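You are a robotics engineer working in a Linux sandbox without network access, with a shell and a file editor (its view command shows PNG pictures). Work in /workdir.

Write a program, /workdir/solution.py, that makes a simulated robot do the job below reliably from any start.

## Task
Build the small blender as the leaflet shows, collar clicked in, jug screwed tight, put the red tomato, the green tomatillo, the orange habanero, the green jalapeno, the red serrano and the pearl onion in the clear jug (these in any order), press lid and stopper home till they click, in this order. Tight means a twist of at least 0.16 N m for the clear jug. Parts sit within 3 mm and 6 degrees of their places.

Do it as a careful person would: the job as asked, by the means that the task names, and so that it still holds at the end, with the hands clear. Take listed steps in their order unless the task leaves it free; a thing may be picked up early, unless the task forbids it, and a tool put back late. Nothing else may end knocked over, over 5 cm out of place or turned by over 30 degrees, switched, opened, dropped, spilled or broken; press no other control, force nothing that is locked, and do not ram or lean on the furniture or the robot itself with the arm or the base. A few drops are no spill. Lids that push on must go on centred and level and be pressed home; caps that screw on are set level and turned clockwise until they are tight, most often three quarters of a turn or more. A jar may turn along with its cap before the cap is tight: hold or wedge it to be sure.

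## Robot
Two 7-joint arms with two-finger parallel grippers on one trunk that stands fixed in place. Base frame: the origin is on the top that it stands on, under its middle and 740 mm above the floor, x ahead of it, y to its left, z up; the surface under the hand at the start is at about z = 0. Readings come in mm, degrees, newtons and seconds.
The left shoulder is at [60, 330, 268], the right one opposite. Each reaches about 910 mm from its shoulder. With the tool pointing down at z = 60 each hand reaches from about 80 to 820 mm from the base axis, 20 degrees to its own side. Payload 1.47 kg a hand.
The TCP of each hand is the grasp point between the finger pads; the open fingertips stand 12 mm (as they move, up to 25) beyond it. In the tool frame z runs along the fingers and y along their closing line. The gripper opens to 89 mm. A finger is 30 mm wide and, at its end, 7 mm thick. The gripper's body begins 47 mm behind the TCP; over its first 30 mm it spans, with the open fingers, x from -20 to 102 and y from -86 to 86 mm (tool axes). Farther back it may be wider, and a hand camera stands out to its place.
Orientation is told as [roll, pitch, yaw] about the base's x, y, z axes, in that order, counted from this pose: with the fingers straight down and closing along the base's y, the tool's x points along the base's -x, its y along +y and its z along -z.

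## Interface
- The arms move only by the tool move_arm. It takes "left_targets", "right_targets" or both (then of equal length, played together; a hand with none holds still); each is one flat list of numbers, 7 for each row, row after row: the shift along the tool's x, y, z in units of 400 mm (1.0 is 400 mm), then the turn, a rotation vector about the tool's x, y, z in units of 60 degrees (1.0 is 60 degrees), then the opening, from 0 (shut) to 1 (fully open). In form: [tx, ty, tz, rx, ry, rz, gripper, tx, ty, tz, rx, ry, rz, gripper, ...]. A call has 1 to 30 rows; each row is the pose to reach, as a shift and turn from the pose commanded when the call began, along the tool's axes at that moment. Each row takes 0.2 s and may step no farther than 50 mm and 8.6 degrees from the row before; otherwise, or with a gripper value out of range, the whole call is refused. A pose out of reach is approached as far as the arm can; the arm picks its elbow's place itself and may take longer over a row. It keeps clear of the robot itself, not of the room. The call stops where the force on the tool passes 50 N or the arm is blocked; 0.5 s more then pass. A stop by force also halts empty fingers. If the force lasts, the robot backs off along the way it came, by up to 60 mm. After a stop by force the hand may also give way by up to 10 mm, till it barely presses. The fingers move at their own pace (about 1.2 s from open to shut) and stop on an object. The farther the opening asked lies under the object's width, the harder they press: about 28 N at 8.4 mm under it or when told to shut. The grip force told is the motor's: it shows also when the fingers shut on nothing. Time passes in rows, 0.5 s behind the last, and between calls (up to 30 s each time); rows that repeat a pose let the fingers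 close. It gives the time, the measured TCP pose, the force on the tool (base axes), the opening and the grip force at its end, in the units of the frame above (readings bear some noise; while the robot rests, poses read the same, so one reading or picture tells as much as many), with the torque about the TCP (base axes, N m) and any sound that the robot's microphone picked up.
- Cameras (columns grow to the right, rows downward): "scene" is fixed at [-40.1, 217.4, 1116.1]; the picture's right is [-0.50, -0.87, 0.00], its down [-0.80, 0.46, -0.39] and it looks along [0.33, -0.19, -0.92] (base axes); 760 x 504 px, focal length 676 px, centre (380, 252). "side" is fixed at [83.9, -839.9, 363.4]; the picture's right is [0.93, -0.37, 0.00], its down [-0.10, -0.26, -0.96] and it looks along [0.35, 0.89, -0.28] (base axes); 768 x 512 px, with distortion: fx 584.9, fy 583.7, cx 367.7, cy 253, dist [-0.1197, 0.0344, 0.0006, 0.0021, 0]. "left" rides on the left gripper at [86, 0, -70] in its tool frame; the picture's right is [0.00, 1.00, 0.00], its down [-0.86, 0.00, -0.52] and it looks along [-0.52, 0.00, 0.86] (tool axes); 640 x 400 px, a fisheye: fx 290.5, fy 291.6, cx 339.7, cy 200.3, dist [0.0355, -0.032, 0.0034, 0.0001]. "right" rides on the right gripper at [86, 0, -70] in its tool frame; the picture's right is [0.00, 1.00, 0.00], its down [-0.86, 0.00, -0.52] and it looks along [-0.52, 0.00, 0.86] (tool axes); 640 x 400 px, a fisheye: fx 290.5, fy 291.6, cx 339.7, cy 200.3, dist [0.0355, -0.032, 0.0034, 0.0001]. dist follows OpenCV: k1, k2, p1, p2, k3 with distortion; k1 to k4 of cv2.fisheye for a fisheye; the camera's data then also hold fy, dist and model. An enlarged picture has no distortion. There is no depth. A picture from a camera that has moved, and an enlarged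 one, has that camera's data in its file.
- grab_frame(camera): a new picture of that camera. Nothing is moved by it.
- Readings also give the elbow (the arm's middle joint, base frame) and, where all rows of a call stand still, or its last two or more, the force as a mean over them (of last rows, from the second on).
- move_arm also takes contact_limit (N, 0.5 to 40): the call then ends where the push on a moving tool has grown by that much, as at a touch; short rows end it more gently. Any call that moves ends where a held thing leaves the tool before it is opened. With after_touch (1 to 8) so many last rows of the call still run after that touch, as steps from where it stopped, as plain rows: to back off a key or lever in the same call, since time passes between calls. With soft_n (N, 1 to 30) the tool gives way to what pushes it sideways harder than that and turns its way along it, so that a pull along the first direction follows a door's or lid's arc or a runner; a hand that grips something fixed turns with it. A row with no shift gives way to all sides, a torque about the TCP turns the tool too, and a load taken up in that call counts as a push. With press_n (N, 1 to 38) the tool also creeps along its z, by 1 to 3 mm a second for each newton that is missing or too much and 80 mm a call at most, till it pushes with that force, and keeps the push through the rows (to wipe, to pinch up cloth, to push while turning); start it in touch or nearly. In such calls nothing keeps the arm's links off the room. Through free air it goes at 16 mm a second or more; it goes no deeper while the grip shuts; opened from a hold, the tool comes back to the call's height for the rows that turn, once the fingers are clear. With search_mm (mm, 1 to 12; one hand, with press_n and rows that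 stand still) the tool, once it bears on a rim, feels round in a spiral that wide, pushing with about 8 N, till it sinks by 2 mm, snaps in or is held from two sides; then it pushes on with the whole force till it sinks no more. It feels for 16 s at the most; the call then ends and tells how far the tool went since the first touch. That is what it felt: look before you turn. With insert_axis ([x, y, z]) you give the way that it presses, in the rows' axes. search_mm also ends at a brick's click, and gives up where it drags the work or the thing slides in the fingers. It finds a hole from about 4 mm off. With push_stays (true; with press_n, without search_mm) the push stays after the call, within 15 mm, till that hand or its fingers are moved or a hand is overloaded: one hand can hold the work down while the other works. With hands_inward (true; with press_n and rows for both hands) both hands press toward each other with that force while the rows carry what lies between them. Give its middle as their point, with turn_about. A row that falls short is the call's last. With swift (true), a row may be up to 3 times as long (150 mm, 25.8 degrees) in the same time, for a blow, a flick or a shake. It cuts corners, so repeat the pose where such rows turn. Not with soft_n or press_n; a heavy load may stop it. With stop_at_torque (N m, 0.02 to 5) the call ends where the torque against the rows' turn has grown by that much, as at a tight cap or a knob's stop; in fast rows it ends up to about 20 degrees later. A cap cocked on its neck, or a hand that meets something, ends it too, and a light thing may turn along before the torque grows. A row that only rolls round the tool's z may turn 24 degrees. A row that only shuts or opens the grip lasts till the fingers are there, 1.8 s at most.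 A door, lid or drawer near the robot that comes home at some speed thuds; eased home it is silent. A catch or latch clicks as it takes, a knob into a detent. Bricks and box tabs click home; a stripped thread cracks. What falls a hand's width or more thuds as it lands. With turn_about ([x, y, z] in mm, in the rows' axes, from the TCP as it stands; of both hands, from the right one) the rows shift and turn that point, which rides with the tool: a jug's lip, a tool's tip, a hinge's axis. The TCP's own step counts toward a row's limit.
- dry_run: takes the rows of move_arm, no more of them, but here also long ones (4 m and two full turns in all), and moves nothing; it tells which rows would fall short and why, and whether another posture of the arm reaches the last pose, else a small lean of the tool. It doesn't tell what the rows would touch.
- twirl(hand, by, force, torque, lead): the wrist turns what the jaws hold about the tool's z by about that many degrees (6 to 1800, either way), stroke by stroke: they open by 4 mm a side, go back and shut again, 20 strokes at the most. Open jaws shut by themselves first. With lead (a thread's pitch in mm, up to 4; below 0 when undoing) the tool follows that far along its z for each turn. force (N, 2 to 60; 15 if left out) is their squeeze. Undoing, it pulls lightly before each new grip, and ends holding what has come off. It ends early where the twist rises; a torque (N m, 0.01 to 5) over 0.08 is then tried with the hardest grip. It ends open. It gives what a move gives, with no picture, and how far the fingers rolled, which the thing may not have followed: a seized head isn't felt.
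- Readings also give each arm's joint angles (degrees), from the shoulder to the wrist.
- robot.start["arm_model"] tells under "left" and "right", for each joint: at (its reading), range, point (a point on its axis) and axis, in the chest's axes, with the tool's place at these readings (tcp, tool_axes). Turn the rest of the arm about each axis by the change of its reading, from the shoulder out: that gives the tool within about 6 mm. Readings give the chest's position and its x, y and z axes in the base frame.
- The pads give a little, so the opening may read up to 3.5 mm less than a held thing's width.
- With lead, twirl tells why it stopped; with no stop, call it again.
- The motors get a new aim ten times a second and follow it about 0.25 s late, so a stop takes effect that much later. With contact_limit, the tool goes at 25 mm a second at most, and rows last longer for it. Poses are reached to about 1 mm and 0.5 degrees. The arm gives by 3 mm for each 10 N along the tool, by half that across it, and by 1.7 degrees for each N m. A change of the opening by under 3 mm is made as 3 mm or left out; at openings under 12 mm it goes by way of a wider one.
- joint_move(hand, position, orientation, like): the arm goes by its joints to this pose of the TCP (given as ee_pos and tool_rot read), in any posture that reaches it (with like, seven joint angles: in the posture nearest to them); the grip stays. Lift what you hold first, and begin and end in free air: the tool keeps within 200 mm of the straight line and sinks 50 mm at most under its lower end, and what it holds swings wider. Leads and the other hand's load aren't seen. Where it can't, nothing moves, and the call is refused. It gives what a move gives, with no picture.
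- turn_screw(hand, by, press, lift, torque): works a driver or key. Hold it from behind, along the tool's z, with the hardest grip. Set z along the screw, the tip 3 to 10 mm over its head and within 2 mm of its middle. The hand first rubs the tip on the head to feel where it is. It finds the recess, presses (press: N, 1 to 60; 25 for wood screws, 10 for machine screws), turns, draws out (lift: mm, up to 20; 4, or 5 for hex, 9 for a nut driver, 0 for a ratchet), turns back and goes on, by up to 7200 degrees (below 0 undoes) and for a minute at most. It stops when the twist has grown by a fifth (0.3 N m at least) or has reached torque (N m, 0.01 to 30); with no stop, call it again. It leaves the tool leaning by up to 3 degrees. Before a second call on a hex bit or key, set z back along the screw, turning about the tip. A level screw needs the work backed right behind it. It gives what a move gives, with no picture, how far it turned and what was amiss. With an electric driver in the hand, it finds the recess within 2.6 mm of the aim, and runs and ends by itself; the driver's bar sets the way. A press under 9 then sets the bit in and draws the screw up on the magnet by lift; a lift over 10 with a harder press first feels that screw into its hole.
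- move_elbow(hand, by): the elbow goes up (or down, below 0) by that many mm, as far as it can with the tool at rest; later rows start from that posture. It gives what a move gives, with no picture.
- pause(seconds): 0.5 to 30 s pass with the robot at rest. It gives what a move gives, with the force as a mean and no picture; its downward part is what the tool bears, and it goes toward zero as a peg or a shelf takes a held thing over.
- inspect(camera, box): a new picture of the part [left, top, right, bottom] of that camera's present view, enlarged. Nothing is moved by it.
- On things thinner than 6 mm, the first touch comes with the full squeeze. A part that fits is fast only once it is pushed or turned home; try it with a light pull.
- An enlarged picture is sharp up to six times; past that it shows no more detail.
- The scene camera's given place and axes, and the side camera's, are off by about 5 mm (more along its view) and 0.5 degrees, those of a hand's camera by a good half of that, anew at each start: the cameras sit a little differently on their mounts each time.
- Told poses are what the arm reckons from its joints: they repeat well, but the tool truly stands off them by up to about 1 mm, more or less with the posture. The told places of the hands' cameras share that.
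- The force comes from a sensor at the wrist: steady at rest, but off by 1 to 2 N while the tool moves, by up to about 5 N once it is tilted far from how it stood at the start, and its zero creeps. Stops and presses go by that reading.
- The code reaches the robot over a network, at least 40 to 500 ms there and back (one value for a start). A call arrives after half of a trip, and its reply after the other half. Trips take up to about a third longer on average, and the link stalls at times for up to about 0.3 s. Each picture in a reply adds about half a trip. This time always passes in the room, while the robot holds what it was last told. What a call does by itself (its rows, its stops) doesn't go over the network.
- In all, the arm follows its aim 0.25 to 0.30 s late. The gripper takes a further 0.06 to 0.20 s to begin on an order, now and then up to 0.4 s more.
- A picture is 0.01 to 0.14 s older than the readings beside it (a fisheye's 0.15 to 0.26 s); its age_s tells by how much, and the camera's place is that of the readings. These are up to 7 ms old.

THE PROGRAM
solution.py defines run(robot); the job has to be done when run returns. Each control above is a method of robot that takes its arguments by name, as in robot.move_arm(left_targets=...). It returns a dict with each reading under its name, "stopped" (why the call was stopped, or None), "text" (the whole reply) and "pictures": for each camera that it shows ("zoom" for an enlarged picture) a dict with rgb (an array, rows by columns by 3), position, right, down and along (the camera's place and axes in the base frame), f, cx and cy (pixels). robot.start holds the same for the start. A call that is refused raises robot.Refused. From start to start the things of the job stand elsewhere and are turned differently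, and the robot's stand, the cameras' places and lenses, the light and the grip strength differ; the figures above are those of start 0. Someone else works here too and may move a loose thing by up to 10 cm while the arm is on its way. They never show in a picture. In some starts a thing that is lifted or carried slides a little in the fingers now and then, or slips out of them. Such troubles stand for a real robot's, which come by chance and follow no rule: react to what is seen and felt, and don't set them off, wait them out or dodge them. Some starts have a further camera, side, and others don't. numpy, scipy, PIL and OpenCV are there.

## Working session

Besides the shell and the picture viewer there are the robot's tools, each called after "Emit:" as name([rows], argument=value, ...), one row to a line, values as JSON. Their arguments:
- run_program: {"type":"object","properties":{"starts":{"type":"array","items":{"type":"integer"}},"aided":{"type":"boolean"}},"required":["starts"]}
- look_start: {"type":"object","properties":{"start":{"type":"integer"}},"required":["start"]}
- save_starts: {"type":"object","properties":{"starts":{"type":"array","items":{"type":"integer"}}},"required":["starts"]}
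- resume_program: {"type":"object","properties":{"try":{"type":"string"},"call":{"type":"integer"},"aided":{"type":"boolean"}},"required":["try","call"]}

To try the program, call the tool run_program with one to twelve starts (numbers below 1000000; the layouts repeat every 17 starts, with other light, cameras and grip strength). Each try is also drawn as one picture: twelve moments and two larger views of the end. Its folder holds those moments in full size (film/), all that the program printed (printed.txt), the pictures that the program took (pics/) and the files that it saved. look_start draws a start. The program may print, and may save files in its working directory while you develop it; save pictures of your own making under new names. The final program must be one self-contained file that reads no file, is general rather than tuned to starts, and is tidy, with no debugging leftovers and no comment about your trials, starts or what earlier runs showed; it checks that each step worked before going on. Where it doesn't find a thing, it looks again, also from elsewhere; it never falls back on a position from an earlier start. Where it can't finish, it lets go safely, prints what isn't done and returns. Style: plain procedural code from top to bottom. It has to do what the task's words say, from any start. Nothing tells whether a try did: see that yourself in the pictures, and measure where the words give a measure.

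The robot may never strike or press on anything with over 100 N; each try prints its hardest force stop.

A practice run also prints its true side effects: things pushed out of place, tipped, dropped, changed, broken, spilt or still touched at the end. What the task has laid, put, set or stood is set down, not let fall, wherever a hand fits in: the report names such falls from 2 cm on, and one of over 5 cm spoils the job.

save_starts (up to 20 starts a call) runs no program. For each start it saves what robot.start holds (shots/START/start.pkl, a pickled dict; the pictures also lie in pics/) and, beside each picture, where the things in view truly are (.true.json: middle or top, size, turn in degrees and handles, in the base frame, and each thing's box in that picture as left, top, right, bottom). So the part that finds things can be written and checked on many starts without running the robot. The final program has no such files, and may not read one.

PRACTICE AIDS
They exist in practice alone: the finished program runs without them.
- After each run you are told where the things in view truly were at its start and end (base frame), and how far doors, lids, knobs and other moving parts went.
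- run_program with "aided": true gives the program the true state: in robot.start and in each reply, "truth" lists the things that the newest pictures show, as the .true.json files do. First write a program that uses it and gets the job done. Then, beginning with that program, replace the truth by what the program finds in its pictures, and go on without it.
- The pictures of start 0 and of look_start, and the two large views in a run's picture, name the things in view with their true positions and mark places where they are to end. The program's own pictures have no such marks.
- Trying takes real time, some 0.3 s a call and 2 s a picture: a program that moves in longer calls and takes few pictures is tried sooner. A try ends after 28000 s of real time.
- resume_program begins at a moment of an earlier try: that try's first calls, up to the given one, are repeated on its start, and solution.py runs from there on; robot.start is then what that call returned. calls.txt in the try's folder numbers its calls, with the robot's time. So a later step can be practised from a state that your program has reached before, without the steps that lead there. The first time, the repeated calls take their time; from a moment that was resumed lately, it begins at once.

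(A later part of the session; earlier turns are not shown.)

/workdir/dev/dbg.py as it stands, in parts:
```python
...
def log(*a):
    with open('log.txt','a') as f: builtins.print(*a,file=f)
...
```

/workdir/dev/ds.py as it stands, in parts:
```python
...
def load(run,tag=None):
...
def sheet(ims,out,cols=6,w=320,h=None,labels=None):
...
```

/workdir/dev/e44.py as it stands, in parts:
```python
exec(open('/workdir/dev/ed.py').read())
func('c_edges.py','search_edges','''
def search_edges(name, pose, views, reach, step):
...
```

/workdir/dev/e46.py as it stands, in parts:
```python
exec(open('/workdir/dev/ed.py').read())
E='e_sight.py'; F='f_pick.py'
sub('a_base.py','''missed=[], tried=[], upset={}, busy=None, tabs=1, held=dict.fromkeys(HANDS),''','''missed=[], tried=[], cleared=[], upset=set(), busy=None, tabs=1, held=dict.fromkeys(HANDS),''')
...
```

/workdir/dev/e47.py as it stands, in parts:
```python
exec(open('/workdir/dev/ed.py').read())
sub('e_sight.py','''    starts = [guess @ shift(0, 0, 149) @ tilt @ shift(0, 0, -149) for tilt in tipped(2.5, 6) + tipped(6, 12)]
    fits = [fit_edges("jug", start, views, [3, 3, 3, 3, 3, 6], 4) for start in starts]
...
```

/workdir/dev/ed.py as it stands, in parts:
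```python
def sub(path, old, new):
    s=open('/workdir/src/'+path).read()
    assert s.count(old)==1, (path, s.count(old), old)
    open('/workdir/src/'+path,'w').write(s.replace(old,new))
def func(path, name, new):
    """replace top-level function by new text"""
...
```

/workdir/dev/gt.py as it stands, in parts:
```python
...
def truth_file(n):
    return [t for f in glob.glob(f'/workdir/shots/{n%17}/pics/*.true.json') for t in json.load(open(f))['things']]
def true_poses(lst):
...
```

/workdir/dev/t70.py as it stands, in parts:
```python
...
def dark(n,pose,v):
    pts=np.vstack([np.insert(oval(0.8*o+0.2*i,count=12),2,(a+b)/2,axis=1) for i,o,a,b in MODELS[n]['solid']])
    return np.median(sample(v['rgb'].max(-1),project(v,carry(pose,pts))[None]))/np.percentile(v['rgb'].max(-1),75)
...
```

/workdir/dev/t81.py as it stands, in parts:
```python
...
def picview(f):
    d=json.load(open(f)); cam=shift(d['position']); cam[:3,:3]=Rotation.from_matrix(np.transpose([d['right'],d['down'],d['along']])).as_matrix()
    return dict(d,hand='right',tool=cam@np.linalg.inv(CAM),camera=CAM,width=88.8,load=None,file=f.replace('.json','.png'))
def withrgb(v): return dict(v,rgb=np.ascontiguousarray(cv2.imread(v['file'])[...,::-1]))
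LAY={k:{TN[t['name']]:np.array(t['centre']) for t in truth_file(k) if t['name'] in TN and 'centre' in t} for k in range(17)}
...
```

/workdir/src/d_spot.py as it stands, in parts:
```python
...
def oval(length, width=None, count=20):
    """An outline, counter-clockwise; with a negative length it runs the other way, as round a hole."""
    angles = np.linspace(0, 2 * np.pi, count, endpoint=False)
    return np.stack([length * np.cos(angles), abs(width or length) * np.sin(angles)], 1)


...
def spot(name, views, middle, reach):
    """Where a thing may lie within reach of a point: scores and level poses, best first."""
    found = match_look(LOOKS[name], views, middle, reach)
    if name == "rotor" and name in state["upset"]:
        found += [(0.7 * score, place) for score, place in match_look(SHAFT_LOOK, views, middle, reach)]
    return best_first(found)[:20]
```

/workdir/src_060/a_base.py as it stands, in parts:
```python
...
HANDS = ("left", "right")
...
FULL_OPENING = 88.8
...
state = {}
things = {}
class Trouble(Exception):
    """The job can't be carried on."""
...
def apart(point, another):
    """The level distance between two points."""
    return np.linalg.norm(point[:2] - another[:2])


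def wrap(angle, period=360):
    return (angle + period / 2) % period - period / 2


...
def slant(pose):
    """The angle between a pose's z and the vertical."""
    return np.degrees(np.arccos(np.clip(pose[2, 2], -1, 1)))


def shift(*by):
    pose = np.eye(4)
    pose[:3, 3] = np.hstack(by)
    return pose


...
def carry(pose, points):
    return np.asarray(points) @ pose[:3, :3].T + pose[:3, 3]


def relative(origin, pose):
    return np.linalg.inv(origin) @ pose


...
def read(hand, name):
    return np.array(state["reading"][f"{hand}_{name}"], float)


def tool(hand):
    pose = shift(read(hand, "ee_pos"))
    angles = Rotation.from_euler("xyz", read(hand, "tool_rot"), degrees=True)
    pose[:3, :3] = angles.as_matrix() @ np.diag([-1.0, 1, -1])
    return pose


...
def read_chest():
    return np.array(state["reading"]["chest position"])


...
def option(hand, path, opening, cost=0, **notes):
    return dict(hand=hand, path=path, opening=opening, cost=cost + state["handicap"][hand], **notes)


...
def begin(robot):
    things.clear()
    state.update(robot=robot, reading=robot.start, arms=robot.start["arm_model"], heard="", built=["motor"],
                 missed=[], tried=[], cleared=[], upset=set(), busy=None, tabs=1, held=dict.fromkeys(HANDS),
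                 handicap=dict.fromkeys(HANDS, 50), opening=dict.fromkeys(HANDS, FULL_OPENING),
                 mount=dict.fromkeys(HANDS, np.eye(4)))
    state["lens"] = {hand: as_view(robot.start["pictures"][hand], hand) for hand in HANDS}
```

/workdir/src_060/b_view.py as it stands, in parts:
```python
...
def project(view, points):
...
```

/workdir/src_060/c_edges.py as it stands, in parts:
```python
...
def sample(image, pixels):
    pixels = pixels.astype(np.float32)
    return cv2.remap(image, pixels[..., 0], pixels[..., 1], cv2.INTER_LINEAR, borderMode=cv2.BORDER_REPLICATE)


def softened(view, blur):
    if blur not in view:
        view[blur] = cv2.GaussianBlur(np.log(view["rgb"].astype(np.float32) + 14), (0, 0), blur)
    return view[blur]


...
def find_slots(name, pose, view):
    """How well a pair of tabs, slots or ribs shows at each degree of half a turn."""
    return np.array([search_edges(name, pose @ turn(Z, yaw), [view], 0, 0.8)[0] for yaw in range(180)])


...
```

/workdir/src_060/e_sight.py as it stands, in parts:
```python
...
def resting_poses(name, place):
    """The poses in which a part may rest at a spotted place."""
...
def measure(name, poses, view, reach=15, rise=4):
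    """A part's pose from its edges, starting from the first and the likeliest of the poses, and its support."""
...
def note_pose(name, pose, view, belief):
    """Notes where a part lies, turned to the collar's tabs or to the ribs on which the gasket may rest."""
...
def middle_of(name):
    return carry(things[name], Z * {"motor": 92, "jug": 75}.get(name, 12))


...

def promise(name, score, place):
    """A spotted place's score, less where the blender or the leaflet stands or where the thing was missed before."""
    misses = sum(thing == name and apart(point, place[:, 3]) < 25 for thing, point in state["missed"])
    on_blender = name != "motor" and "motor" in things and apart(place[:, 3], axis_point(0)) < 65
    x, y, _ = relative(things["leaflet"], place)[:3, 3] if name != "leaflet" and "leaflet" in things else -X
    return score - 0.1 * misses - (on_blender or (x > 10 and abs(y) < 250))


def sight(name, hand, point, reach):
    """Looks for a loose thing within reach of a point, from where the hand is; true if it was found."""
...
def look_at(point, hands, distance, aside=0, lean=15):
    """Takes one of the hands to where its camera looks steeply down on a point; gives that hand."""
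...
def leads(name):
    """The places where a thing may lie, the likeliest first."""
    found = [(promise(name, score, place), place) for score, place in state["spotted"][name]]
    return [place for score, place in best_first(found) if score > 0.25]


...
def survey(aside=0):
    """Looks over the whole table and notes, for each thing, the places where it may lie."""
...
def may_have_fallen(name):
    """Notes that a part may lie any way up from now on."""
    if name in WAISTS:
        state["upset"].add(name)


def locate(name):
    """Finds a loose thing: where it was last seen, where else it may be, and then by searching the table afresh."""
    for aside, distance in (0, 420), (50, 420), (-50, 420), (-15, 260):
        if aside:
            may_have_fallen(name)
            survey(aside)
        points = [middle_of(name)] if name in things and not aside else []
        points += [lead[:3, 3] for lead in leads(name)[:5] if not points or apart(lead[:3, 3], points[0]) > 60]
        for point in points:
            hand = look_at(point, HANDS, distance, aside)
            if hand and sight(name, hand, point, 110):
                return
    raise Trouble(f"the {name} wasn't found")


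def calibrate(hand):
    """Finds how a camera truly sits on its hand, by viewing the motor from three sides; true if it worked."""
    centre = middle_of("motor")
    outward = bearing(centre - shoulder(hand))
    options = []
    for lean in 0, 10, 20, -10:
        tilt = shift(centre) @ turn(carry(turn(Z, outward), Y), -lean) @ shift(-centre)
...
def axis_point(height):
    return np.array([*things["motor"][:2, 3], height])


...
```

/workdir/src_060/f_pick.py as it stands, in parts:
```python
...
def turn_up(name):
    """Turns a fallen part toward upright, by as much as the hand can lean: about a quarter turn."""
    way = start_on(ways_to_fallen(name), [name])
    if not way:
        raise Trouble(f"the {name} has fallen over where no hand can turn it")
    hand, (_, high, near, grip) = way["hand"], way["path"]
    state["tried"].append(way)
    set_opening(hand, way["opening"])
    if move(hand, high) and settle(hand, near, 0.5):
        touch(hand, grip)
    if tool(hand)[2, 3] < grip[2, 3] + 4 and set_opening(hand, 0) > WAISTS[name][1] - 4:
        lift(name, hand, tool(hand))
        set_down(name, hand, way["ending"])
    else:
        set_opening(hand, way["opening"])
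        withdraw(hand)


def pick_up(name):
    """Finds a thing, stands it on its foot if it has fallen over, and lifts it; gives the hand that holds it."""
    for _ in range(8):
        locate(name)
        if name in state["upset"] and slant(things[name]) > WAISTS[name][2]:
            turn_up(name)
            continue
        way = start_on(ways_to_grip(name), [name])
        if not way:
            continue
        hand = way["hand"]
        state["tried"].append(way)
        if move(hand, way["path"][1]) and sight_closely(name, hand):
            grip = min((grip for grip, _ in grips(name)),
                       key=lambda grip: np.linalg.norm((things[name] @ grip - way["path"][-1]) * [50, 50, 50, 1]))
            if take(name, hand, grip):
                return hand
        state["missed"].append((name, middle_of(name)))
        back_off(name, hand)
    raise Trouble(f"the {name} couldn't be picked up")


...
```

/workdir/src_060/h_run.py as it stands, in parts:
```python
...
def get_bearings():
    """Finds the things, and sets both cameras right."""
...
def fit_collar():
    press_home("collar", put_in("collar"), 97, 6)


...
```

View /workdir/my/s254.png

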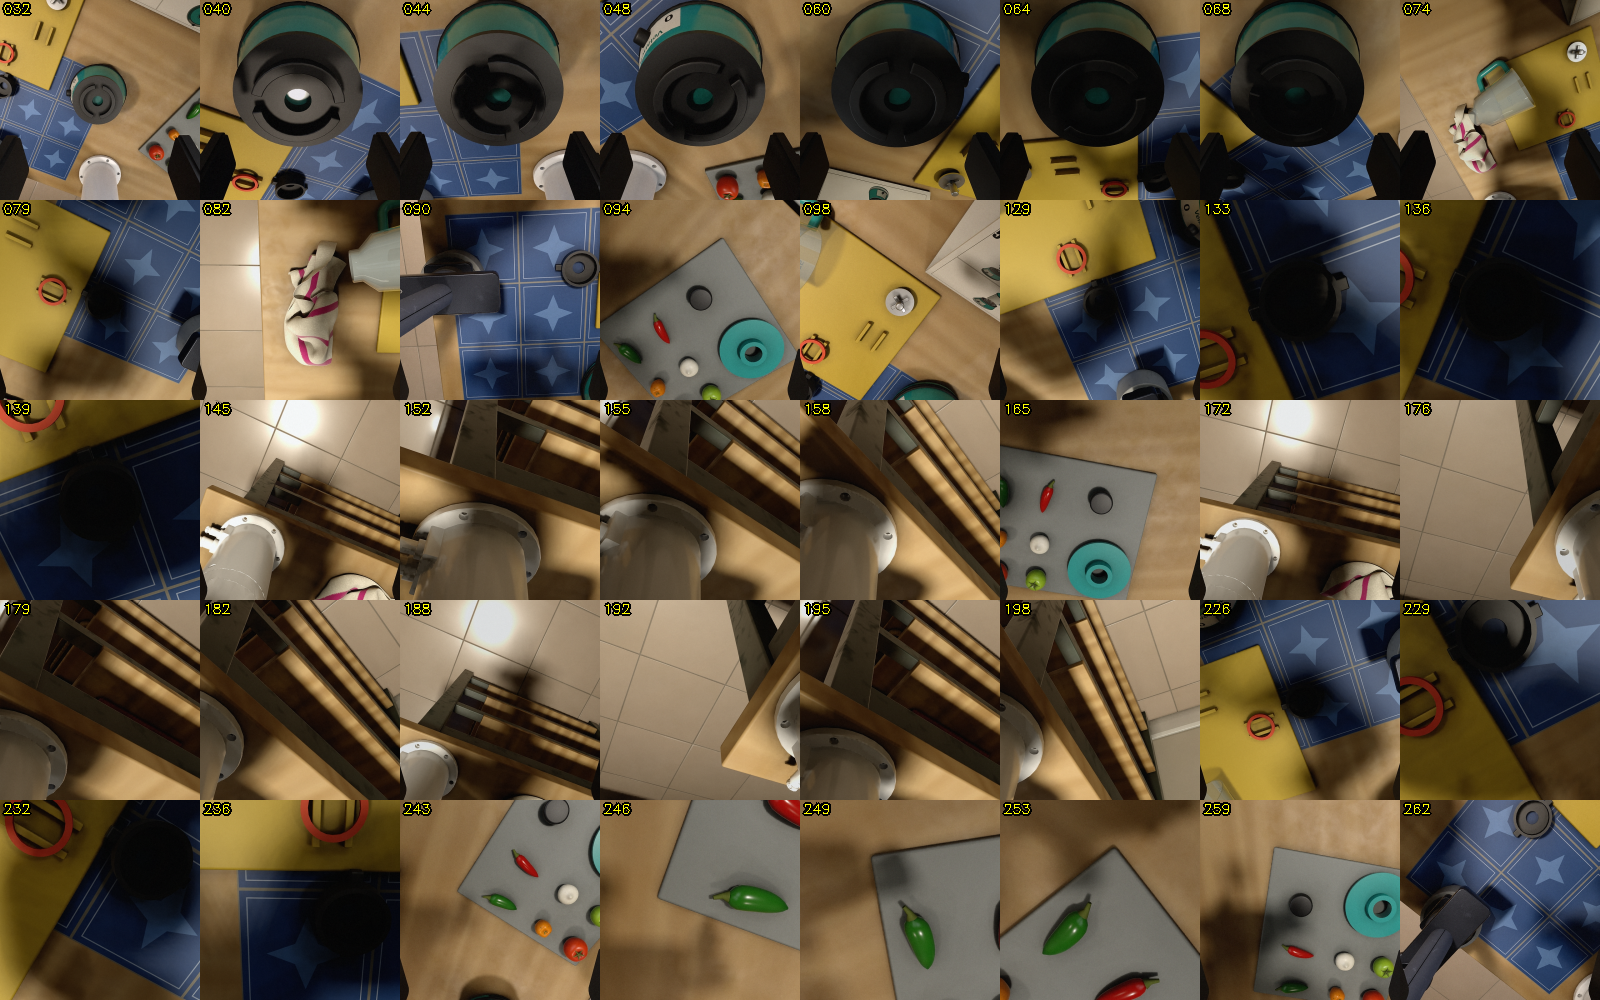

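View /workdir/runs/060_start254/film.png

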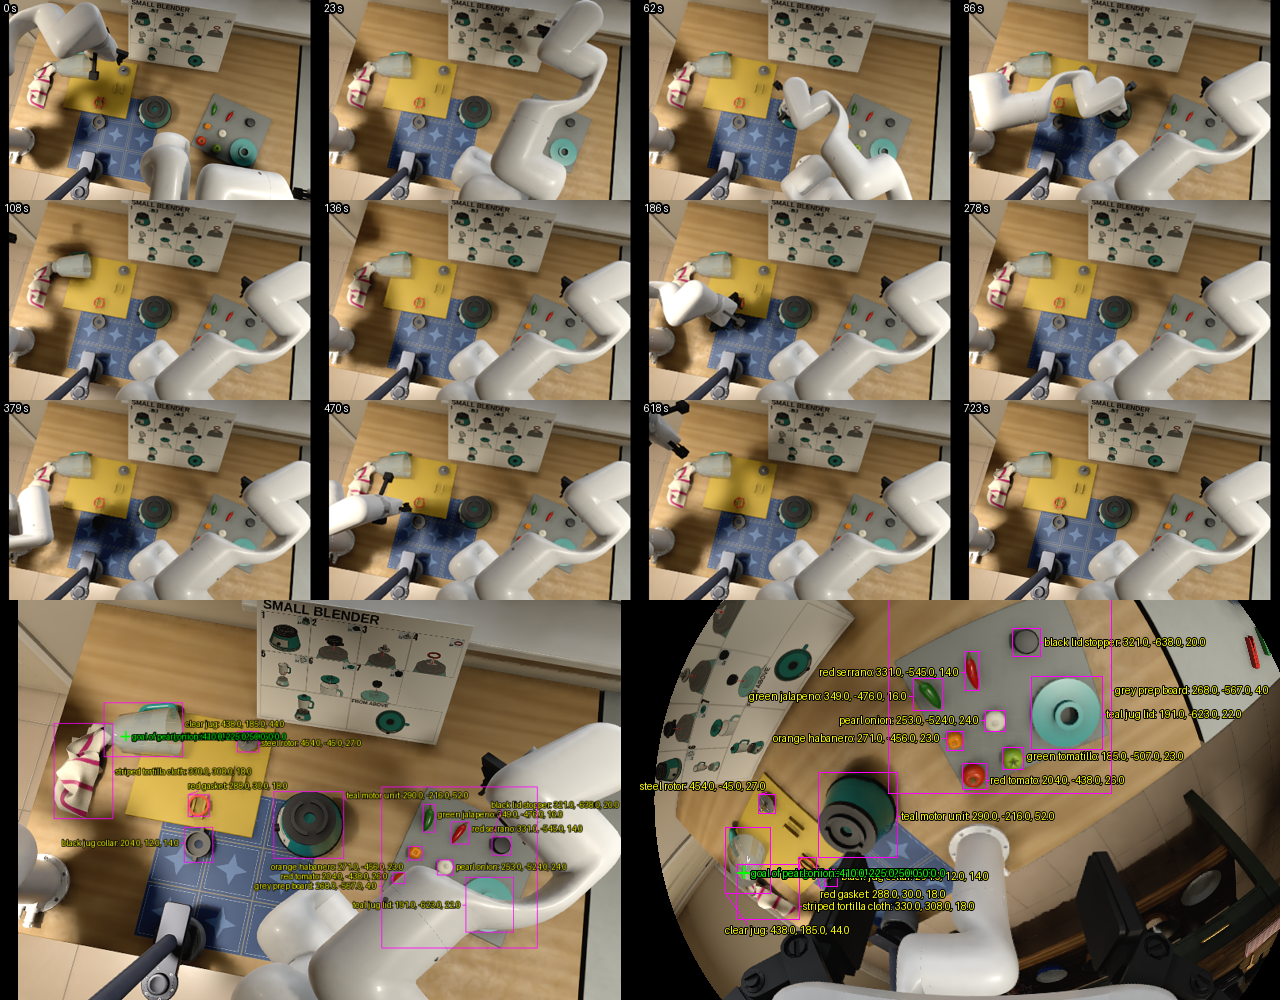

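```bash
cd /workdir && cat > dev/t89.py <<'E'
exec(open('/workdir/dev/t81.py').read().split("if __name")[0])
d='/workdir/runs/060_start254/pics/'
c=LAY[254%17]['collar']; ims=[]; labs=[]
OFF=[14]
def softened(view, blur):
    k=(blur,OFF[0])
    if k not in view: view[k] = cv2.GaussianBlur(np.log(np.maximum(view["rgb"].astype(np.float32) + OFF[0],1)), (0, 0), blur)
    return view[k]
for f in '079 129 226 133 136 139 232 236 322 336'.split():
    v=withrgb(picview(d+f+'_zoom.json')); px=project(v,c).astype(int); r=int(55*v['f']/np.linalg.norm(c-v['position']))
    if f in('322','336'): ims.append(v['rgb']); labs.append(f); continue
    crop=v['rgb'][max(px[1]-r,0):px[1]+r,max(px[0]-r,0):px[0]+r]; ims.append(np.clip((crop-4.)*9,0,255)); labs.append(f)
    core=v['rgb'][px[1]-r//3:px[1]+r//3,px[0]-r//3:px[0]+r//3].astype(np.float32)
    s=f+f" level {np.percentile(core,[2,50,98])} noise {np.std(core-cv2.GaussianBlur(core,(0,0),2)):.2f} spot {[(round(float(s),2),round(apart(p[:,3],c))) for s,p in spot('collar',[v],c,60)[:2]]}"
    for OFF[0] in 14,6,0:
        p,sup=measure('collar',resting_poses('collar',shift(c)),v); s+=f" | {sup:.2f} e{apart(carry(p,10*Z),c):.1f} t{slant(p):.0f}"
    print(s)
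sheet(ims,'s254.png',5,300,labels=labs)
E
python dev/t89.py; sed -n 1,95p src/g_place.py
```

```text
079 level [2. 5. 8.] noise 1.30 spot [(0.7, 7), (0.35, 53)] | 0.46 e2.6 t6 | 0.59 e2.6 t6 | 0.70 e2.5 t6
129 level [ 4.  7. 26.] noise 1.49 spot [(0.74, 9), (0.7, 9)] | 0.60 e1.8 t6 | 0.70 e1.8 t6 | 0.78 e1.8 t6
226 level [2. 6. 9.] noise 1.35 spot [(0.73, 8), (0.55, 41)] | 0.49 e3.6 t6 | 0.60 e3.5 t7 | 0.70 e3.4 t7
133 level [ 3.  6. 22.] noise 1.33 spot [(0.73, 4), (0.52, 33)] | 0.57 e2.8 t5 | 0.69 e2.6 t6 | 0.80 e2.5 t6
136 level [2. 5. 8.] noise 1.29 spot [(0.66, 0), (0.35, 35)] | 0.49 e2.3 t6 | 0.65 e2.3 t6 | 0.79 e2.3 t6
139 level [3. 6. 9.] noise 1.30 spot [(0.66, 6), (0.44, 34)] | 0.51 e1.9 t7 | 0.64 e1.9 t7 | 0.76 e1.9 t7
232 level [3. 6. 9.] noise 1.30 spot [(0.66, 7)] | 0.55 e2.1 t5 | 0.68 e2.3 t6 | 0.81 e2.3 t6
236 level [2. 5. 8.] noise 1.29 spot [(0.62, 4)] | 0.48 e1.5 t7 | 0.60 e1.5 t7 | 0.75 e1.5 t6


# ---------------------------------------------------------------- setting in place

# Heights over the table of a part's foot: when let go, when just clear of its seat, and while it is lined up.
SEATS = {"collar": (93, 106, 135), "rotor": (86, 104, 135), "gasket": (116, 132, 152), "jug": (109, 115, 130),
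         "lid": (247, 257, 315), "stopper": (266, 278, 305)}
RIM_HEIGHT = 254


def seat_for(name, held, yaw):
    """The tool's pose when a thing is where it is to be let go.

    The fingers don't fit into the collar, so the gasket's free side is dipped down to its seat.
    """
    if name in VEGETABLES:
        return shift(axis_point(RIM_HEIGHT - 29)) @ downward(yaw)
    centre = axis_point(SEATS[name][0])
    pose = shift(centre) @ turn(Z, yaw + bearing(things["motor"][:3, 0])) @ np.linalg.inv(held)
    if name == "gasket":
        free = unit(pose[:3, 1] * [1, 1, 0]) * np.sign(held[1, 3])
        pose = shift(centre - 22.4 * free) @ turn(np.cross(Z, free), 16) @ shift(24 * free - centre) @ pose
    return pose


def orbited(pose, by):
    centre = axis_point(pose[2, 3])
    return shift(centre) @ turn(Z, by) @ shift(-centre) @ pose


def ways_to_seat(name, hand, held):
    options, height = [], 270 if name in ("collar", "rotor", "gasket") else TRAVEL_HEIGHT
    for yaw in (0, 180) if name == "collar" else range(0, 360, 15):
        pose = seat_for(name, held, yaw)
        hover = shift(0, 0, 90 if name in VEGETABLES else SEATS[name][2] - SEATS[name][0]) @ pose
        path = [above(hand, hover, height), hover, pose] + [orbited(pose, by) for by in (-35, -70) if name == "jug"]
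        options.append(option(hand, path, GRIPS[name][1], yaw=yaw))
    return options


def bring(name, hand, checked):
    """Carries a thing over its seat, and gives the way taken and the tool's pose for letting go, or None.

    With checked, the other hand has just measured the blender, so it may be hidden from this one.
    """
    way = start_on(ways_to_seat(name, hand, state["held"][hand][1]), state["built"])
    before = axis_point(0)
    if not way or hangs_loose(name, hand) or not (name == "jug" or sight_blender(hand, 110) or checked):
        return None
    if apart(axis_point(0), before) > 5:
        return None
    state["tried"].append(way)
    if not move(hand, shift(0, 0, 25) @ way["path"][1]) or touch(hand, way["path"][1], 6):
        return None
    if not (sight_hanging_jug(hand) if name == "jug" else sight_blender(hand, 5) or checked):
        return None
    if name not in (*VEGETABLES, "jug"):
        sight_load(hand)
    return seat_for(name, state["held"][hand][1], way["yaw"])


def feel_in(name, hand, height):
    """Slides a part round a widening spiral under a light push until the tool has sunk below that height."""
    axes, centre = tool(hand)[:3, :3], carry(np.linalg.inv(tool(hand)), axis_point(SEATS[name][0]))
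    angles = np.arange(73) * np.pi / 6
    offsets = 0.1 * angles[:, None] * np.transpose([np.cos(angles), np.sin(angles), 0 * angles]) @ axes
    wiggles = 7 * np.sin(0.8 * angles) * (name == "collar")
    for first in range(0, 72, 6):
        if tool(hand)[2, 3] < height:
            break
        rows = [row(hand, shift(offsets[i] - offsets[first]) @ turn(axes[2], wiggles[i] - wiggles[first]))
                for i in range(first + 1, first + 7)]
        play(hand, rows, turn_about=centre.tolist(), insert_axis=(-axes[2]).tolist(), press_n=2, soft_n=3)
    return tool(hand)[2, 3] < height


def lower(name, hand, goal):
    """Lowers a thing into its place, feeling for the way in if it lands on an edge; true once it is in."""
    if name in VEGETABLES:
        move(hand, shift(0, 0, 60) @ goal)
        touch(hand, goal, 4)
        return tool(hand)[2, 3] < goal[2, 3] + 15
    rest, clear, hover = SEATS[name]
    state["heard"] = ""
    ready = shift(0, 0, clear - rest) @ goal
    if not move(hand, shift(0, 0, hover - rest) @ goal, 15) or touch(hand, ready, 6) or not settle(hand, ready):
        return False
    touched = touch(hand, shift(0, 0, rest - clear - 6) @ tool(hand))
    if name == "gasket":
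        return tool(hand)[2, 3] < goal[2, 3] + 10
    if not (touched and feel_in(name, hand, goal[2, 3] + (1.7 if name == "jug" else 2.5))):
        return False
    return name != "jug" or catch_thread(hand)
```

View /workdir/my/s254.png

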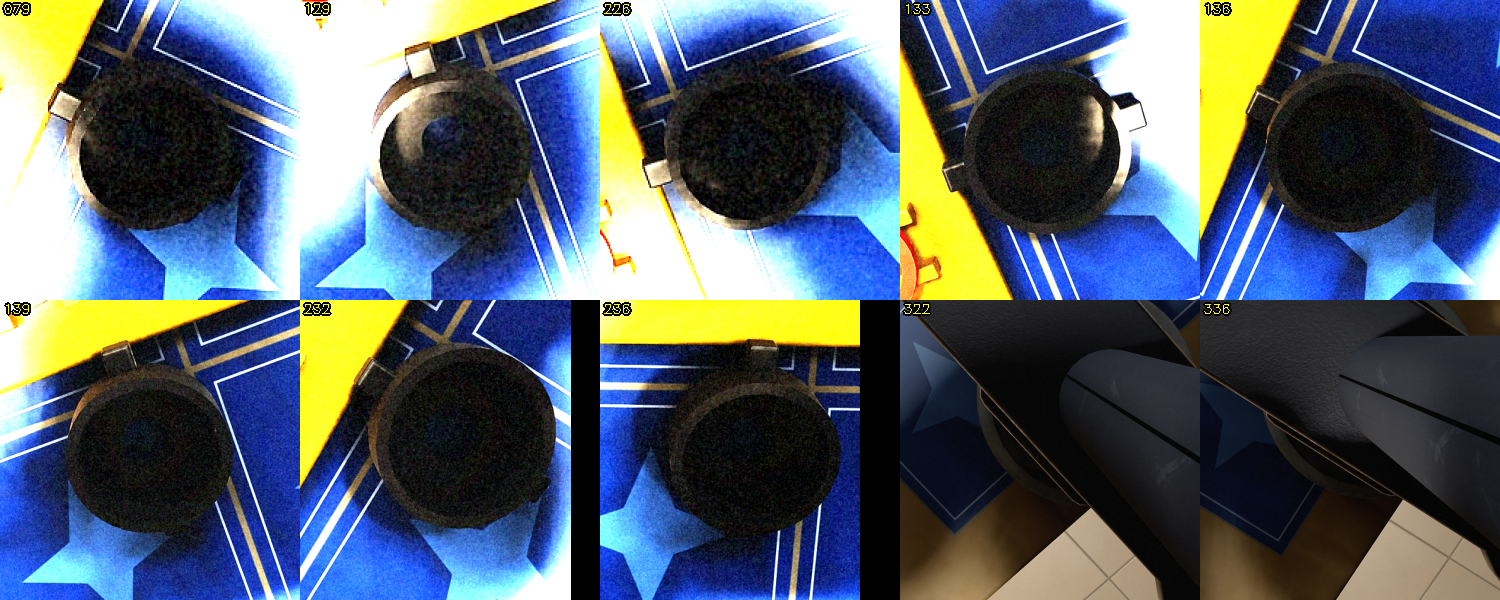

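```bash
cd /workdir && cat > dev/t90.py <<'E'
exec(open('/workdir/dev/t81.py').read().split("if __name")[0])
from multiprocessing import Pool
out=[]; seen=set()
for r in sorted(glob.glob('/workdir/runs/*_start*'),reverse=True):
    no,s=int(r.split('/')[-1][:3]),int(r.split('start')[-1])
    if no<39 or s in seen or no in (54,55,59): continue
    got=collections.Counter()
    for f in sorted(glob.glob(r+'/pics/*_zoom.json'),key=lambda f:int(f.split('/')[-1].split('_')[0])):
        v=picview(f)
        if not os.path.exists(v['file']): continue
        for n in 'collar','stopper':
            c=LAY[s%17][n]; p,a=np.array(v['position']),np.array(v['along'])
            far=bool(np.linalg.norm(c-p)>330)
            if np.linalg.norm(np.cross(c-p,a))<22 and (far and a[2]<-0.8 or got[n,True]):
                if not got[n,far]: got[n,far]+=1; out.append(dict(v,name=n,far=far,start=s,c=c))
    if got: seen.add(s)
pickle.dump(out,open('/workdir/my/dark.pkl','wb')); print(len(out))
OFF=[14]
def softened(view, blur):
    k=(blur,OFF[0])
    if k not in view: view[k] = cv2.GaussianBlur(np.log(view["rgb"].astype(np.float32) + OFF[0]), (0, 0), blur)
    return view[k]
def one(v):
    v=withrgb(v); n,c=v['name'],v['c']; res=[]
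    lev=np.median(sample(v['rgb'],project(v,c+np.insert(oval(15),2,5,axis=1))[None]))
    false=[p for s,p in spot(n,[v],c,110) if s>0.35 and apart(p[:,3],c)>45][:2] if v['far'] else []
    for OFF[0] in 14,7:
        p,sup=measure(n,resting_poses(n,shift(c)),v)
        fs=[measure(n,resting_poses(n,q),v) for q in false]
        res+=[sup,max([s for q,s in fs if apart(q[:,3],c)>15],default=0),*carry(p,12*Z),slant(p)]
    return n,v['far'],v['start'],lev,res
with Pool(2) as p: R=p.map(one,out,5)
pickle.dump(R,open('/workdir/my/darkR.pkl','wb'))
for n in 'collar','stopper':
  for far in True,False:
    r=sorted([x for x in R if x[0]==n and x[1]==far],key=lambda x:x[4][0]); a=np.array([x[4] for x in r])
    print(n,far,len(r),'low',[(x[2],int(x[3]),round(float(x[4][0]),2),round(float(x[4][6]),2)) for x in r[:7]])
    print('   false',np.sort(a[:,1])[-5:],np.sort(a[:,7])[-5:],'pose change',np.percentile(np.linalg.norm(a[:,2:5]-a[:,8:11],axis=1),[50,95,100]))
E
time timeout 570 python dev/t90.py
```

```text
310
collar True 89 low [(254, 5, 0.46, 0.57), (220, 7, 0.53, 0.62), (186, 11, 0.57, 0.65), (237, 9, 0.65, 0.71), (154, 10, 0.69, 0.74), (5, 91, 0.76, 0.77), (243, 87, 0.78, 0.78)]
   false [0.33 0.34 0.36 0.4  0.42] [0.35 0.36 0.36 0.39 0.43] pose change [0.08 1.21 2.95]
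collar False 65 low [(254, 7, 0.57, 0.67), (211, 11, 0.68, 0.75), (206, 7, 0.73, 0.79), (233, 10, 0.73, 0.78), (240, 11, 0.76, 0.81), (243, 9, 0.76, 0.8), (250, 8, 0.78, 0.83)]
   false [0. 0. 0. 0. 0.] [0. 0. 0. 0. 0.] pose change [0.02 0.24 0.48]
stopper True 84 low [(243, 57, 0.57, 0.64), (242, 65, 0.59, 0.6), (260, 63, 0.62, 0.63), (186, 92, 0.63, 0.64), (205, 91, 0.63, 0.64), (208, 125, 0.63, 0.63), (220, 123, 0.64, 0.64)]
   false [0.39 0.4  0.41 0.41 0.52] [0.41 0.41 0.42 0.49 0.52] pose change [ 0.05  3.54 13.89]
stopper False 72 low [(8, 130, 0.15, 0.15), (7, 165, 0.28, 0.32), (11, 32, 0.35, 0.35), (226, 9, 0.56, 0.61), (260, 16, 0.6, 0.66), (243, 9, 0.6, 0.64), (209, 34, 0.67, 0.72)]
   false [0. 0. 0. 0. 0.] [0. 0. 0. 0. 0.] pose change [0.02 0.76 3.68]
real	2m9.283s
user	4m8.913s
sys	0m2.910s
```

```bash
cd /workdir && cat > dev/t91.py <<'E'
exec(open('/workdir/dev/t81.py').read().split("if __name")[0])
from multiprocessing import Pool
YAW={k:{TN[t['name']]:t['yaw'] for t in truth_file(k) if t['name'] in TN and 'centre' in t} for k in range(17)}
OFF=[14]
def softened(view, blur):
    k=(blur,OFF[0])
    if k not in view: view[k] = cv2.GaussianBlur(np.log(view["rgb"].astype(np.float32) + OFF[0]), (0, 0), blur)
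    return view[k]
D=collections.defaultdict(list)
for v in pickle.load(open('/workdir/my/dark.pkl','rb')):
    if v['name']=='collar': D[v['start']].append(v)
def one(vs):
    vs=[withrgb(v) for v in vs]; res=[]; s=vs[0]['start']
    for OFF[0] in 14,8:
        state['tabs']=1
        for v in vs:
            p,sup=measure('collar',resting_poses('collar',shift(v['c'])),v,9); note_pose('collar',p,v,state['tabs'])
        t=state['tabs']; far=abs(wrap(np.arange(180)-YAW[s%17]['collar'],180))>15
        res+=[abs(wrap(t.argmax()-YAW[s%17]['collar'],180)),t[far].max()/t[~far].max()]
    return [s]+res
def mot(r):
    s=int(r.split('start')[-1]); P=true_poses(truth_file(s))['motor']; c=carry(P,92*Z); res=[]
    vs=[picview(f) for f in sorted(glob.glob(r+'/pics/0*_zoom.json'))]
    vs=[withrgb(v) for v in vs if abs(np.linalg.norm(c-v['position'])-155)<12][:6]
    if len(vs)<6: return [s]+[np.nan]*6
    for OFF[0] in 14,8:
        f=[measure('motor',[shift(*c[:2],0)],v) for v in vs]
        sl=[find_slots('slots',p,v) for (p,_),v in zip(f,vs)]
        far=abs(wrap(np.arange(180)-YAW[s%17]['motor'],180))>15
        res+=[min(x[1] for x in f),max(abs(wrap(t.argmax()-YAW[s%17]['motor'],180)) for t in (sum(sl[:3]),sum(sl[3:]))),max(t[far].max()/t[~far].max() for t in (sum(sl[:3]),sum(sl[3:])))]
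    return [s]+res
with Pool(2) as p:
    R=np.array(p.map(one,[v for v in D.values() if len(v)==2],3)); print('tabs: start err ratio | err ratio\n',R[np.argsort(-R[:,[2,4]].max(1))][:8],R.mean(0))
    R=np.array(p.map(mot,sorted(glob.glob('/workdir/runs/05[78]*')+glob.glob('/workdir/runs/060*')),2)); print('motor sup err ratio',np.nanmin(R,0),np.nanmean(R,0),np.nanmax(R,0),sep='\n')
E
time timeout 570 python dev/t91.py
```

```text
tabs: start err ratio | err ratio
 [[239.     0.     0.64   0.     0.62]
 [186.     0.     0.52   0.     0.53]
 [237.     0.     0.48   0.     0.47]
 [245.     1.     0.46   1.     0.47]
 [177.     0.     0.45   0.     0.46]
 [220.     0.     0.45   0.     0.45]
 [  8.     1.     0.44   1.     0.35]
 [222.     1.     0.44   1.     0.4 ]] [210.09   0.51   0.15   0.54   0.15]
motor sup err ratio
[230.     0.2    0.    -0.44   0.19   0.    -0.45]
[247.11   0.8    1.12  -0.17   0.81   1.12  -0.18]
[266.     0.9    8.     0.16   0.91   8.     0.16]
real	1m34.731s
user	3m3.178s
sys	0m2.817s
```

```bash
cd /workdir && python - <<'E'
exec(open('dev/ed.py').read())
sub('c_edges.py','astype(np.float32) + 14)','astype(np.float32) + 8)')
func('e_sight.py','promise','''
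def promise(name, score, place):
    """A spotted place's score, less where the thing was missed before or where blender, leaflet or robot stand."""
    misses = sum(thing == name and apart(point, place[:, 3]) < 25 for thing, point in state["missed"])
    on_blender = name != "motor" and "motor" in things and apart(place[:, 3], axis_point(0)) < 65
    on_robot = min(apart(place[:, 3], foot) for foot in (read_chest() + 25 * X, *map(shoulder, HANDS))) < 70
    x, y, _ = relative(things["leaflet"], place)[:3, 3] if name != "leaflet" and "leaflet" in things else -X
    return score - 0.1 * misses - (on_blender or on_robot or (x > 10 and abs(y) < 250))
''')
func('e_sight.py','locate','''
def locate(name):
    """Finds a loose thing: where it was last seen, where else it may be, and then by searching the table afresh.

    The likeliest place is viewed from up to three sides, as the hand's own shadow or a glare may hide the thing.
    """
    for aside, distance in (0, 420), (50, 420), (-50, 420), (-15, 260):
        if aside:
            may_have_fallen(name)
            survey(aside)
        points = [middle_of(name)] if name in things and not aside else []
        points += [lead[:3, 3] for lead in leads(name)[:5] if not points or apart(lead[:3, 3], points[0]) > 60]
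        for point in 3 * points[:1] + points[1:]:
            hand = look_at(point, HANDS, distance, aside)
            if hand:
                look = option(hand, [tool(hand)], FULL_OPENING)
                if sight(name, hand, point, 110):
                    return
                state["tried"].append(look)
    raise Trouble(f"the {name} wasn't found")
''')
sub('f_pick.py','''        raise Trouble(f"the {name} has fallen over where no hand can turn it")
''','''        state["missed"].append((name, middle_of(name)))
        del things[name]
        return
''')
E
python - <<'E'
exec(open('/workdir/dev/t81.py').read().split("if __name")[0])
for f in '262','322','336':
    v=picview(f'/workdir/runs/060_start254/pics/{f}_zoom.json'); p,a=np.array(v['position']),np.array(v['along']); print(f,p,p+a*(15-p[2])/a[2])
print('nearest things to the feet',sorted((round(min(apart(c,f) for f in (read_chest()+25*X,*map(shoulder,HANDS)))),k,n) for k in LAY for n,c in LAY[k].items())[:4])
E
cat > dev/e51.py <<'E'


def run(robot):
    begin(robot)
    get_bearings()
    locate("collar"); log('--- plain locate done')
    _s=sight; cnt=[0]
    def fake(*a):
        cnt[0]+=1; r=_s(*a); log('look',cnt[0],a[1],r,tool(a[1])[:3,3]); return r and cnt[0]>2
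    globals()['sight']=fake
    locate("collar"); log('--- three looks done')
    globals()['sight']=_s
    state["tried"].clear()
    may_have_fallen("collar")
    fit_collar()
    print('collar in')
E
./mk.sh log e51
```

```text
262 [158.5  37.4 414.7] [ 74.16 -41.66  15.  ]
322 [ 10.5  14.8 250.9] [-8.01 32.02 15.  ]
336 [  6.6  10.5 251.1] [-7.13 32.59 15.  ]
nearest things to the feet [(140, 13, 'tomatillo'), (143, 0, 'collar'), (143, 13, 'tomato'), (158, 14, 'jalapeno')]
```

Emit:
run_program(starts=[254,220,186], aided=true)

```text
start 254: the program ran to its end; ended at 583 s after 272 calls; force stops 0; side effects: none; picture: runs/061_start254/film.png
truly, at the start (base frame, mm): teal motor unit middle [290.0, -216.0, 52.0], turned -160.0 degrees; steel rotor middle [454.0, -45.0, 27.0], turned -24.0 degrees; red gasket middle [288.0, 30.0, 18.0], turned -90.0 degrees; black jug collar middle [204.0, 12.0, 14.0], turned 177.0 degrees; clear jug middle [438.0, 185.0, 44.0], turned 8.0 degrees; red tomato middle [204.0, -438.0, 26.0], turned 115.0 degrees; mini jug top [410.0, 225.0, 50.0], turned 8.0 degrees; green tomatillo middle [185.0, -507.0, 23.0], turned 115.0 degrees; orange habanero middle [271.0, -456.0, 23.0], turned 115.0 degrees; green jalapeno middle [349.0, -476.0, 16.0], turned 173.0 degrees; red serrano middle [331.0, -545.0, 14.0], turned 154.0 degrees; pearl onion middle [253.0, -524.0, 24.0], turned 75.0 degrees; teal jug lid middle [191.0, -623.0, 22.0], turned -105.0 degrees; black lid stopper middle [321.0, -638.0, 20.0], turned -105.0 degrees; yellow prep board middle [370.0, 45.0, 10.0], turned -90.0 degrees; blender leaflet middle [620.0, -258.0, 133.0], turned -88.0 degrees
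truly, at the end (base frame, mm): teal motor unit middle [290.0, -216.0, 52.0], turned -160.0 degrees; steel rotor middle [454.0, -45.0, 27.0], turned -24.0 degrees; red gasket middle [288.0, 30.0, 18.0], turned -90.0 degrees; black jug collar middle [291.0, -220.0, 102.0], turned -159.0 degrees; clear jug middle [438.0, 186.0, 44.0], turned 8.0 degrees; red tomato middle [204.0, -438.0, 26.0], turned 115.0 degrees; mini jug top [410.0, 226.0, 49.0], turned 8.0 degrees; green tomatillo middle [185.0, -507.0, 23.0], turned 115.0 degrees; orange habanero middle [271.0, -456.0, 23.0], turned 115.0 degrees; green jalapeno middle [349.0, -476.0, 16.0], turned 173.0 degrees; red serrano middle [331.0, -545.0, 14.0], turned 154.0 degrees; pearl onion middle [253.0, -524.0, 24.0], turned 75.0 degrees; teal jug lid middle [191.0, -623.0, 22.0], turned -105.0 degrees; black lid stopper middle [321.0, -638.0, 20.0], turned -105.0 degrees; striped tortilla cloth middle [330.0, 308.0, 18.0], its own corners [[436.0, 272.0, 4.0], [384.0, 352.0, 7.0], [282.0, 281.0, 8.0], [367.0, 304.0, 22.0]], 19% lying open
truly, parts that move: window handle turns from 0 (shut) to 90 (open) degrees: 0 at the start, 0 to 0 on the way, 0 at the end
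collar in

start 220: the program ran to its end; ended at 212 s after 147 calls; force stops 0; side effects: none; picture: runs/061_start220/film.png
truly, at the start (base frame, mm): teal motor unit middle [290.0, -216.0, 52.0], turned -160.0 degrees; steel rotor middle [454.0, -45.0, 27.0], turned -24.0 degrees; red gasket middle [288.0, 30.0, 18.0], turned -90.0 degrees; black jug collar middle [204.0, 12.0, 14.0], turned 177.0 degrees; clear jug middle [438.0, 185.0, 44.0], turned 8.0 degrees; red tomato middle [204.0, -438.0, 26.0], turned 115.0 degrees; mini jug top [410.0, 225.0, 50.0], turned 8.0 degrees; green tomatillo middle [185.0, -507.0, 23.0], turned 115.0 degrees; orange habanero middle [271.0, -456.0, 23.0], turned 115.0 degrees; green jalapeno middle [349.0, -476.0, 16.0], turned 173.0 degrees; red serrano middle [331.0, -545.0, 14.0], turned 154.0 degrees; pearl onion middle [253.0, -524.0, 24.0], turned 75.0 degrees; teal jug lid middle [191.0, -623.0, 22.0], turned -105.0 degrees; black lid stopper middle [321.0, -638.0, 20.0], turned -105.0 degrees; yellow prep board middle [370.0, 45.0, 10.0], turned -90.0 degrees; blender leaflet middle [620.0, -258.0, 133.0], turned -88.0 degrees
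truly, at the end (base frame, mm): teal motor unit middle [290.0, -216.0, 52.0], turned -160.0 degrees; steel rotor middle [454.0, -45.0, 27.0], turned -24.0 degrees; red gasket middle [288.0, 30.0, 18.0], turned -90.0 degrees; black jug collar middle [291.0, -220.0, 102.0], turned -159.0 degrees; clear jug middle [438.0, 186.0, 44.0], turned 8.0 degrees; red tomato middle [204.0, -438.0, 26.0], turned 115.0 degrees; mini jug top [410.0, 226.0, 49.0], turned 8.0 degrees; green tomatillo middle [185.0, -507.0, 23.0], turned 115.0 degrees; orange habanero middle [271.0, -456.0, 23.0], turned 115.0 degrees; green jalapeno middle [349.0, -476.0, 16.0], turned 173.0 degrees; red serrano middle [331.0, -545.0, 14.0], turned 154.0 degrees; pearl onion middle [253.0, -524.0, 24.0], turned 75.0 degrees; teal jug lid middle [191.0, -623.0, 22.0], turned -105.0 degrees; black lid stopper middle [321.0, -638.0, 20.0], turned -105.0 degrees; striped tortilla cloth middle [330.0, 308.0, 18.0], its own corners [[436.0, 272.0, 4.0], [384.0, 352.0, 7.0], [282.0, 281.0, 8.0], [367.0, 304.0, 22.0]], 19% lying open
collar in

start 186: the program ran to its end; ended at 261 s after 142 calls; force stops 0; side effects: none; picture: runs/061_start186/film.png
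truly, at the start (base frame, mm): teal motor unit middle [290.0, -216.0, 52.0], turned -160.0 degrees; steel rotor middle [454.0, -45.0, 27.0], turned -24.0 degrees; red gasket middle [288.0, 30.0, 18.0], turned -90.0 degrees; black jug collar middle [204.0, 12.0, 14.0], turned 177.0 degrees; clear jug middle [438.0, 185.0, 44.0], turned 8.0 degrees; red tomato middle [204.0, -438.0, 26.0], turned 115.0 degrees; mini jug top [410.0, 225.0, 50.0], turned 8.0 degrees; green tomatillo middle [185.0, -507.0, 23.0], turned 115.0 degrees; orange habanero middle [271.0, -456.0, 23.0], turned 115.0 degrees; green jalapeno middle [349.0, -476.0, 16.0], turned 173.0 degrees; red serrano middle [331.0, -545.0, 14.0], turned 154.0 degrees; pearl onion middle [253.0, -524.0, 24.0], turned 75.0 degrees; teal jug lid middle [191.0, -623.0, 22.0], turned -105.0 degrees; black lid stopper middle [321.0, -638.0, 20.0], turned -105.0 degrees; yellow prep board middle [370.0, 45.0, 10.0], turned -90.0 degrees; grey prep board middle [268.0, -567.0, 4.0], turned -105.0 degrees
truly, at the end (base frame, mm): teal motor unit middle [290.0, -216.0, 52.0], turned -160.0 degrees; steel rotor middle [454.0, -45.0, 27.0], turned -24.0 degrees; red gasket middle [288.0, 30.0, 18.0], turned -90.0 degrees; black jug collar middle [291.0, -220.0, 102.0], turned -159.0 degrees; clear jug middle [438.0, 186.0, 44.0], turned 8.0 degrees; red tomato middle [204.0, -438.0, 26.0], turned 115.0 degrees; mini jug top [410.0, 226.0, 49.0], turned 8.0 degrees; green tomatillo middle [185.0, -507.0, 23.0], turned 115.0 degrees; orange habanero middle [271.0, -456.0, 23.0], turned 115.0 degrees; green jalapeno middle [349.0, -476.0, 16.0], turned 173.0 degrees; red serrano middle [331.0, -545.0, 14.0], turned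 154.0 degrees; pearl onion middle [253.0, -524.0, 24.0], turned 75.0 degrees; teal jug lid middle [191.0, -623.0, 22.0], turned -105.0 degrees; black lid stopper middle [321.0, -638.0, 20.0], turned -105.0 degrees; striped tortilla cloth middle [330.0, 308.0, 18.0], its own corners [[436.0, 272.0, 4.0], [384.0, 352.0, 7.0], [282.0, 281.0, 8.0], [367.0, 304.0, 22.0]], 19% lying open
collar in
```

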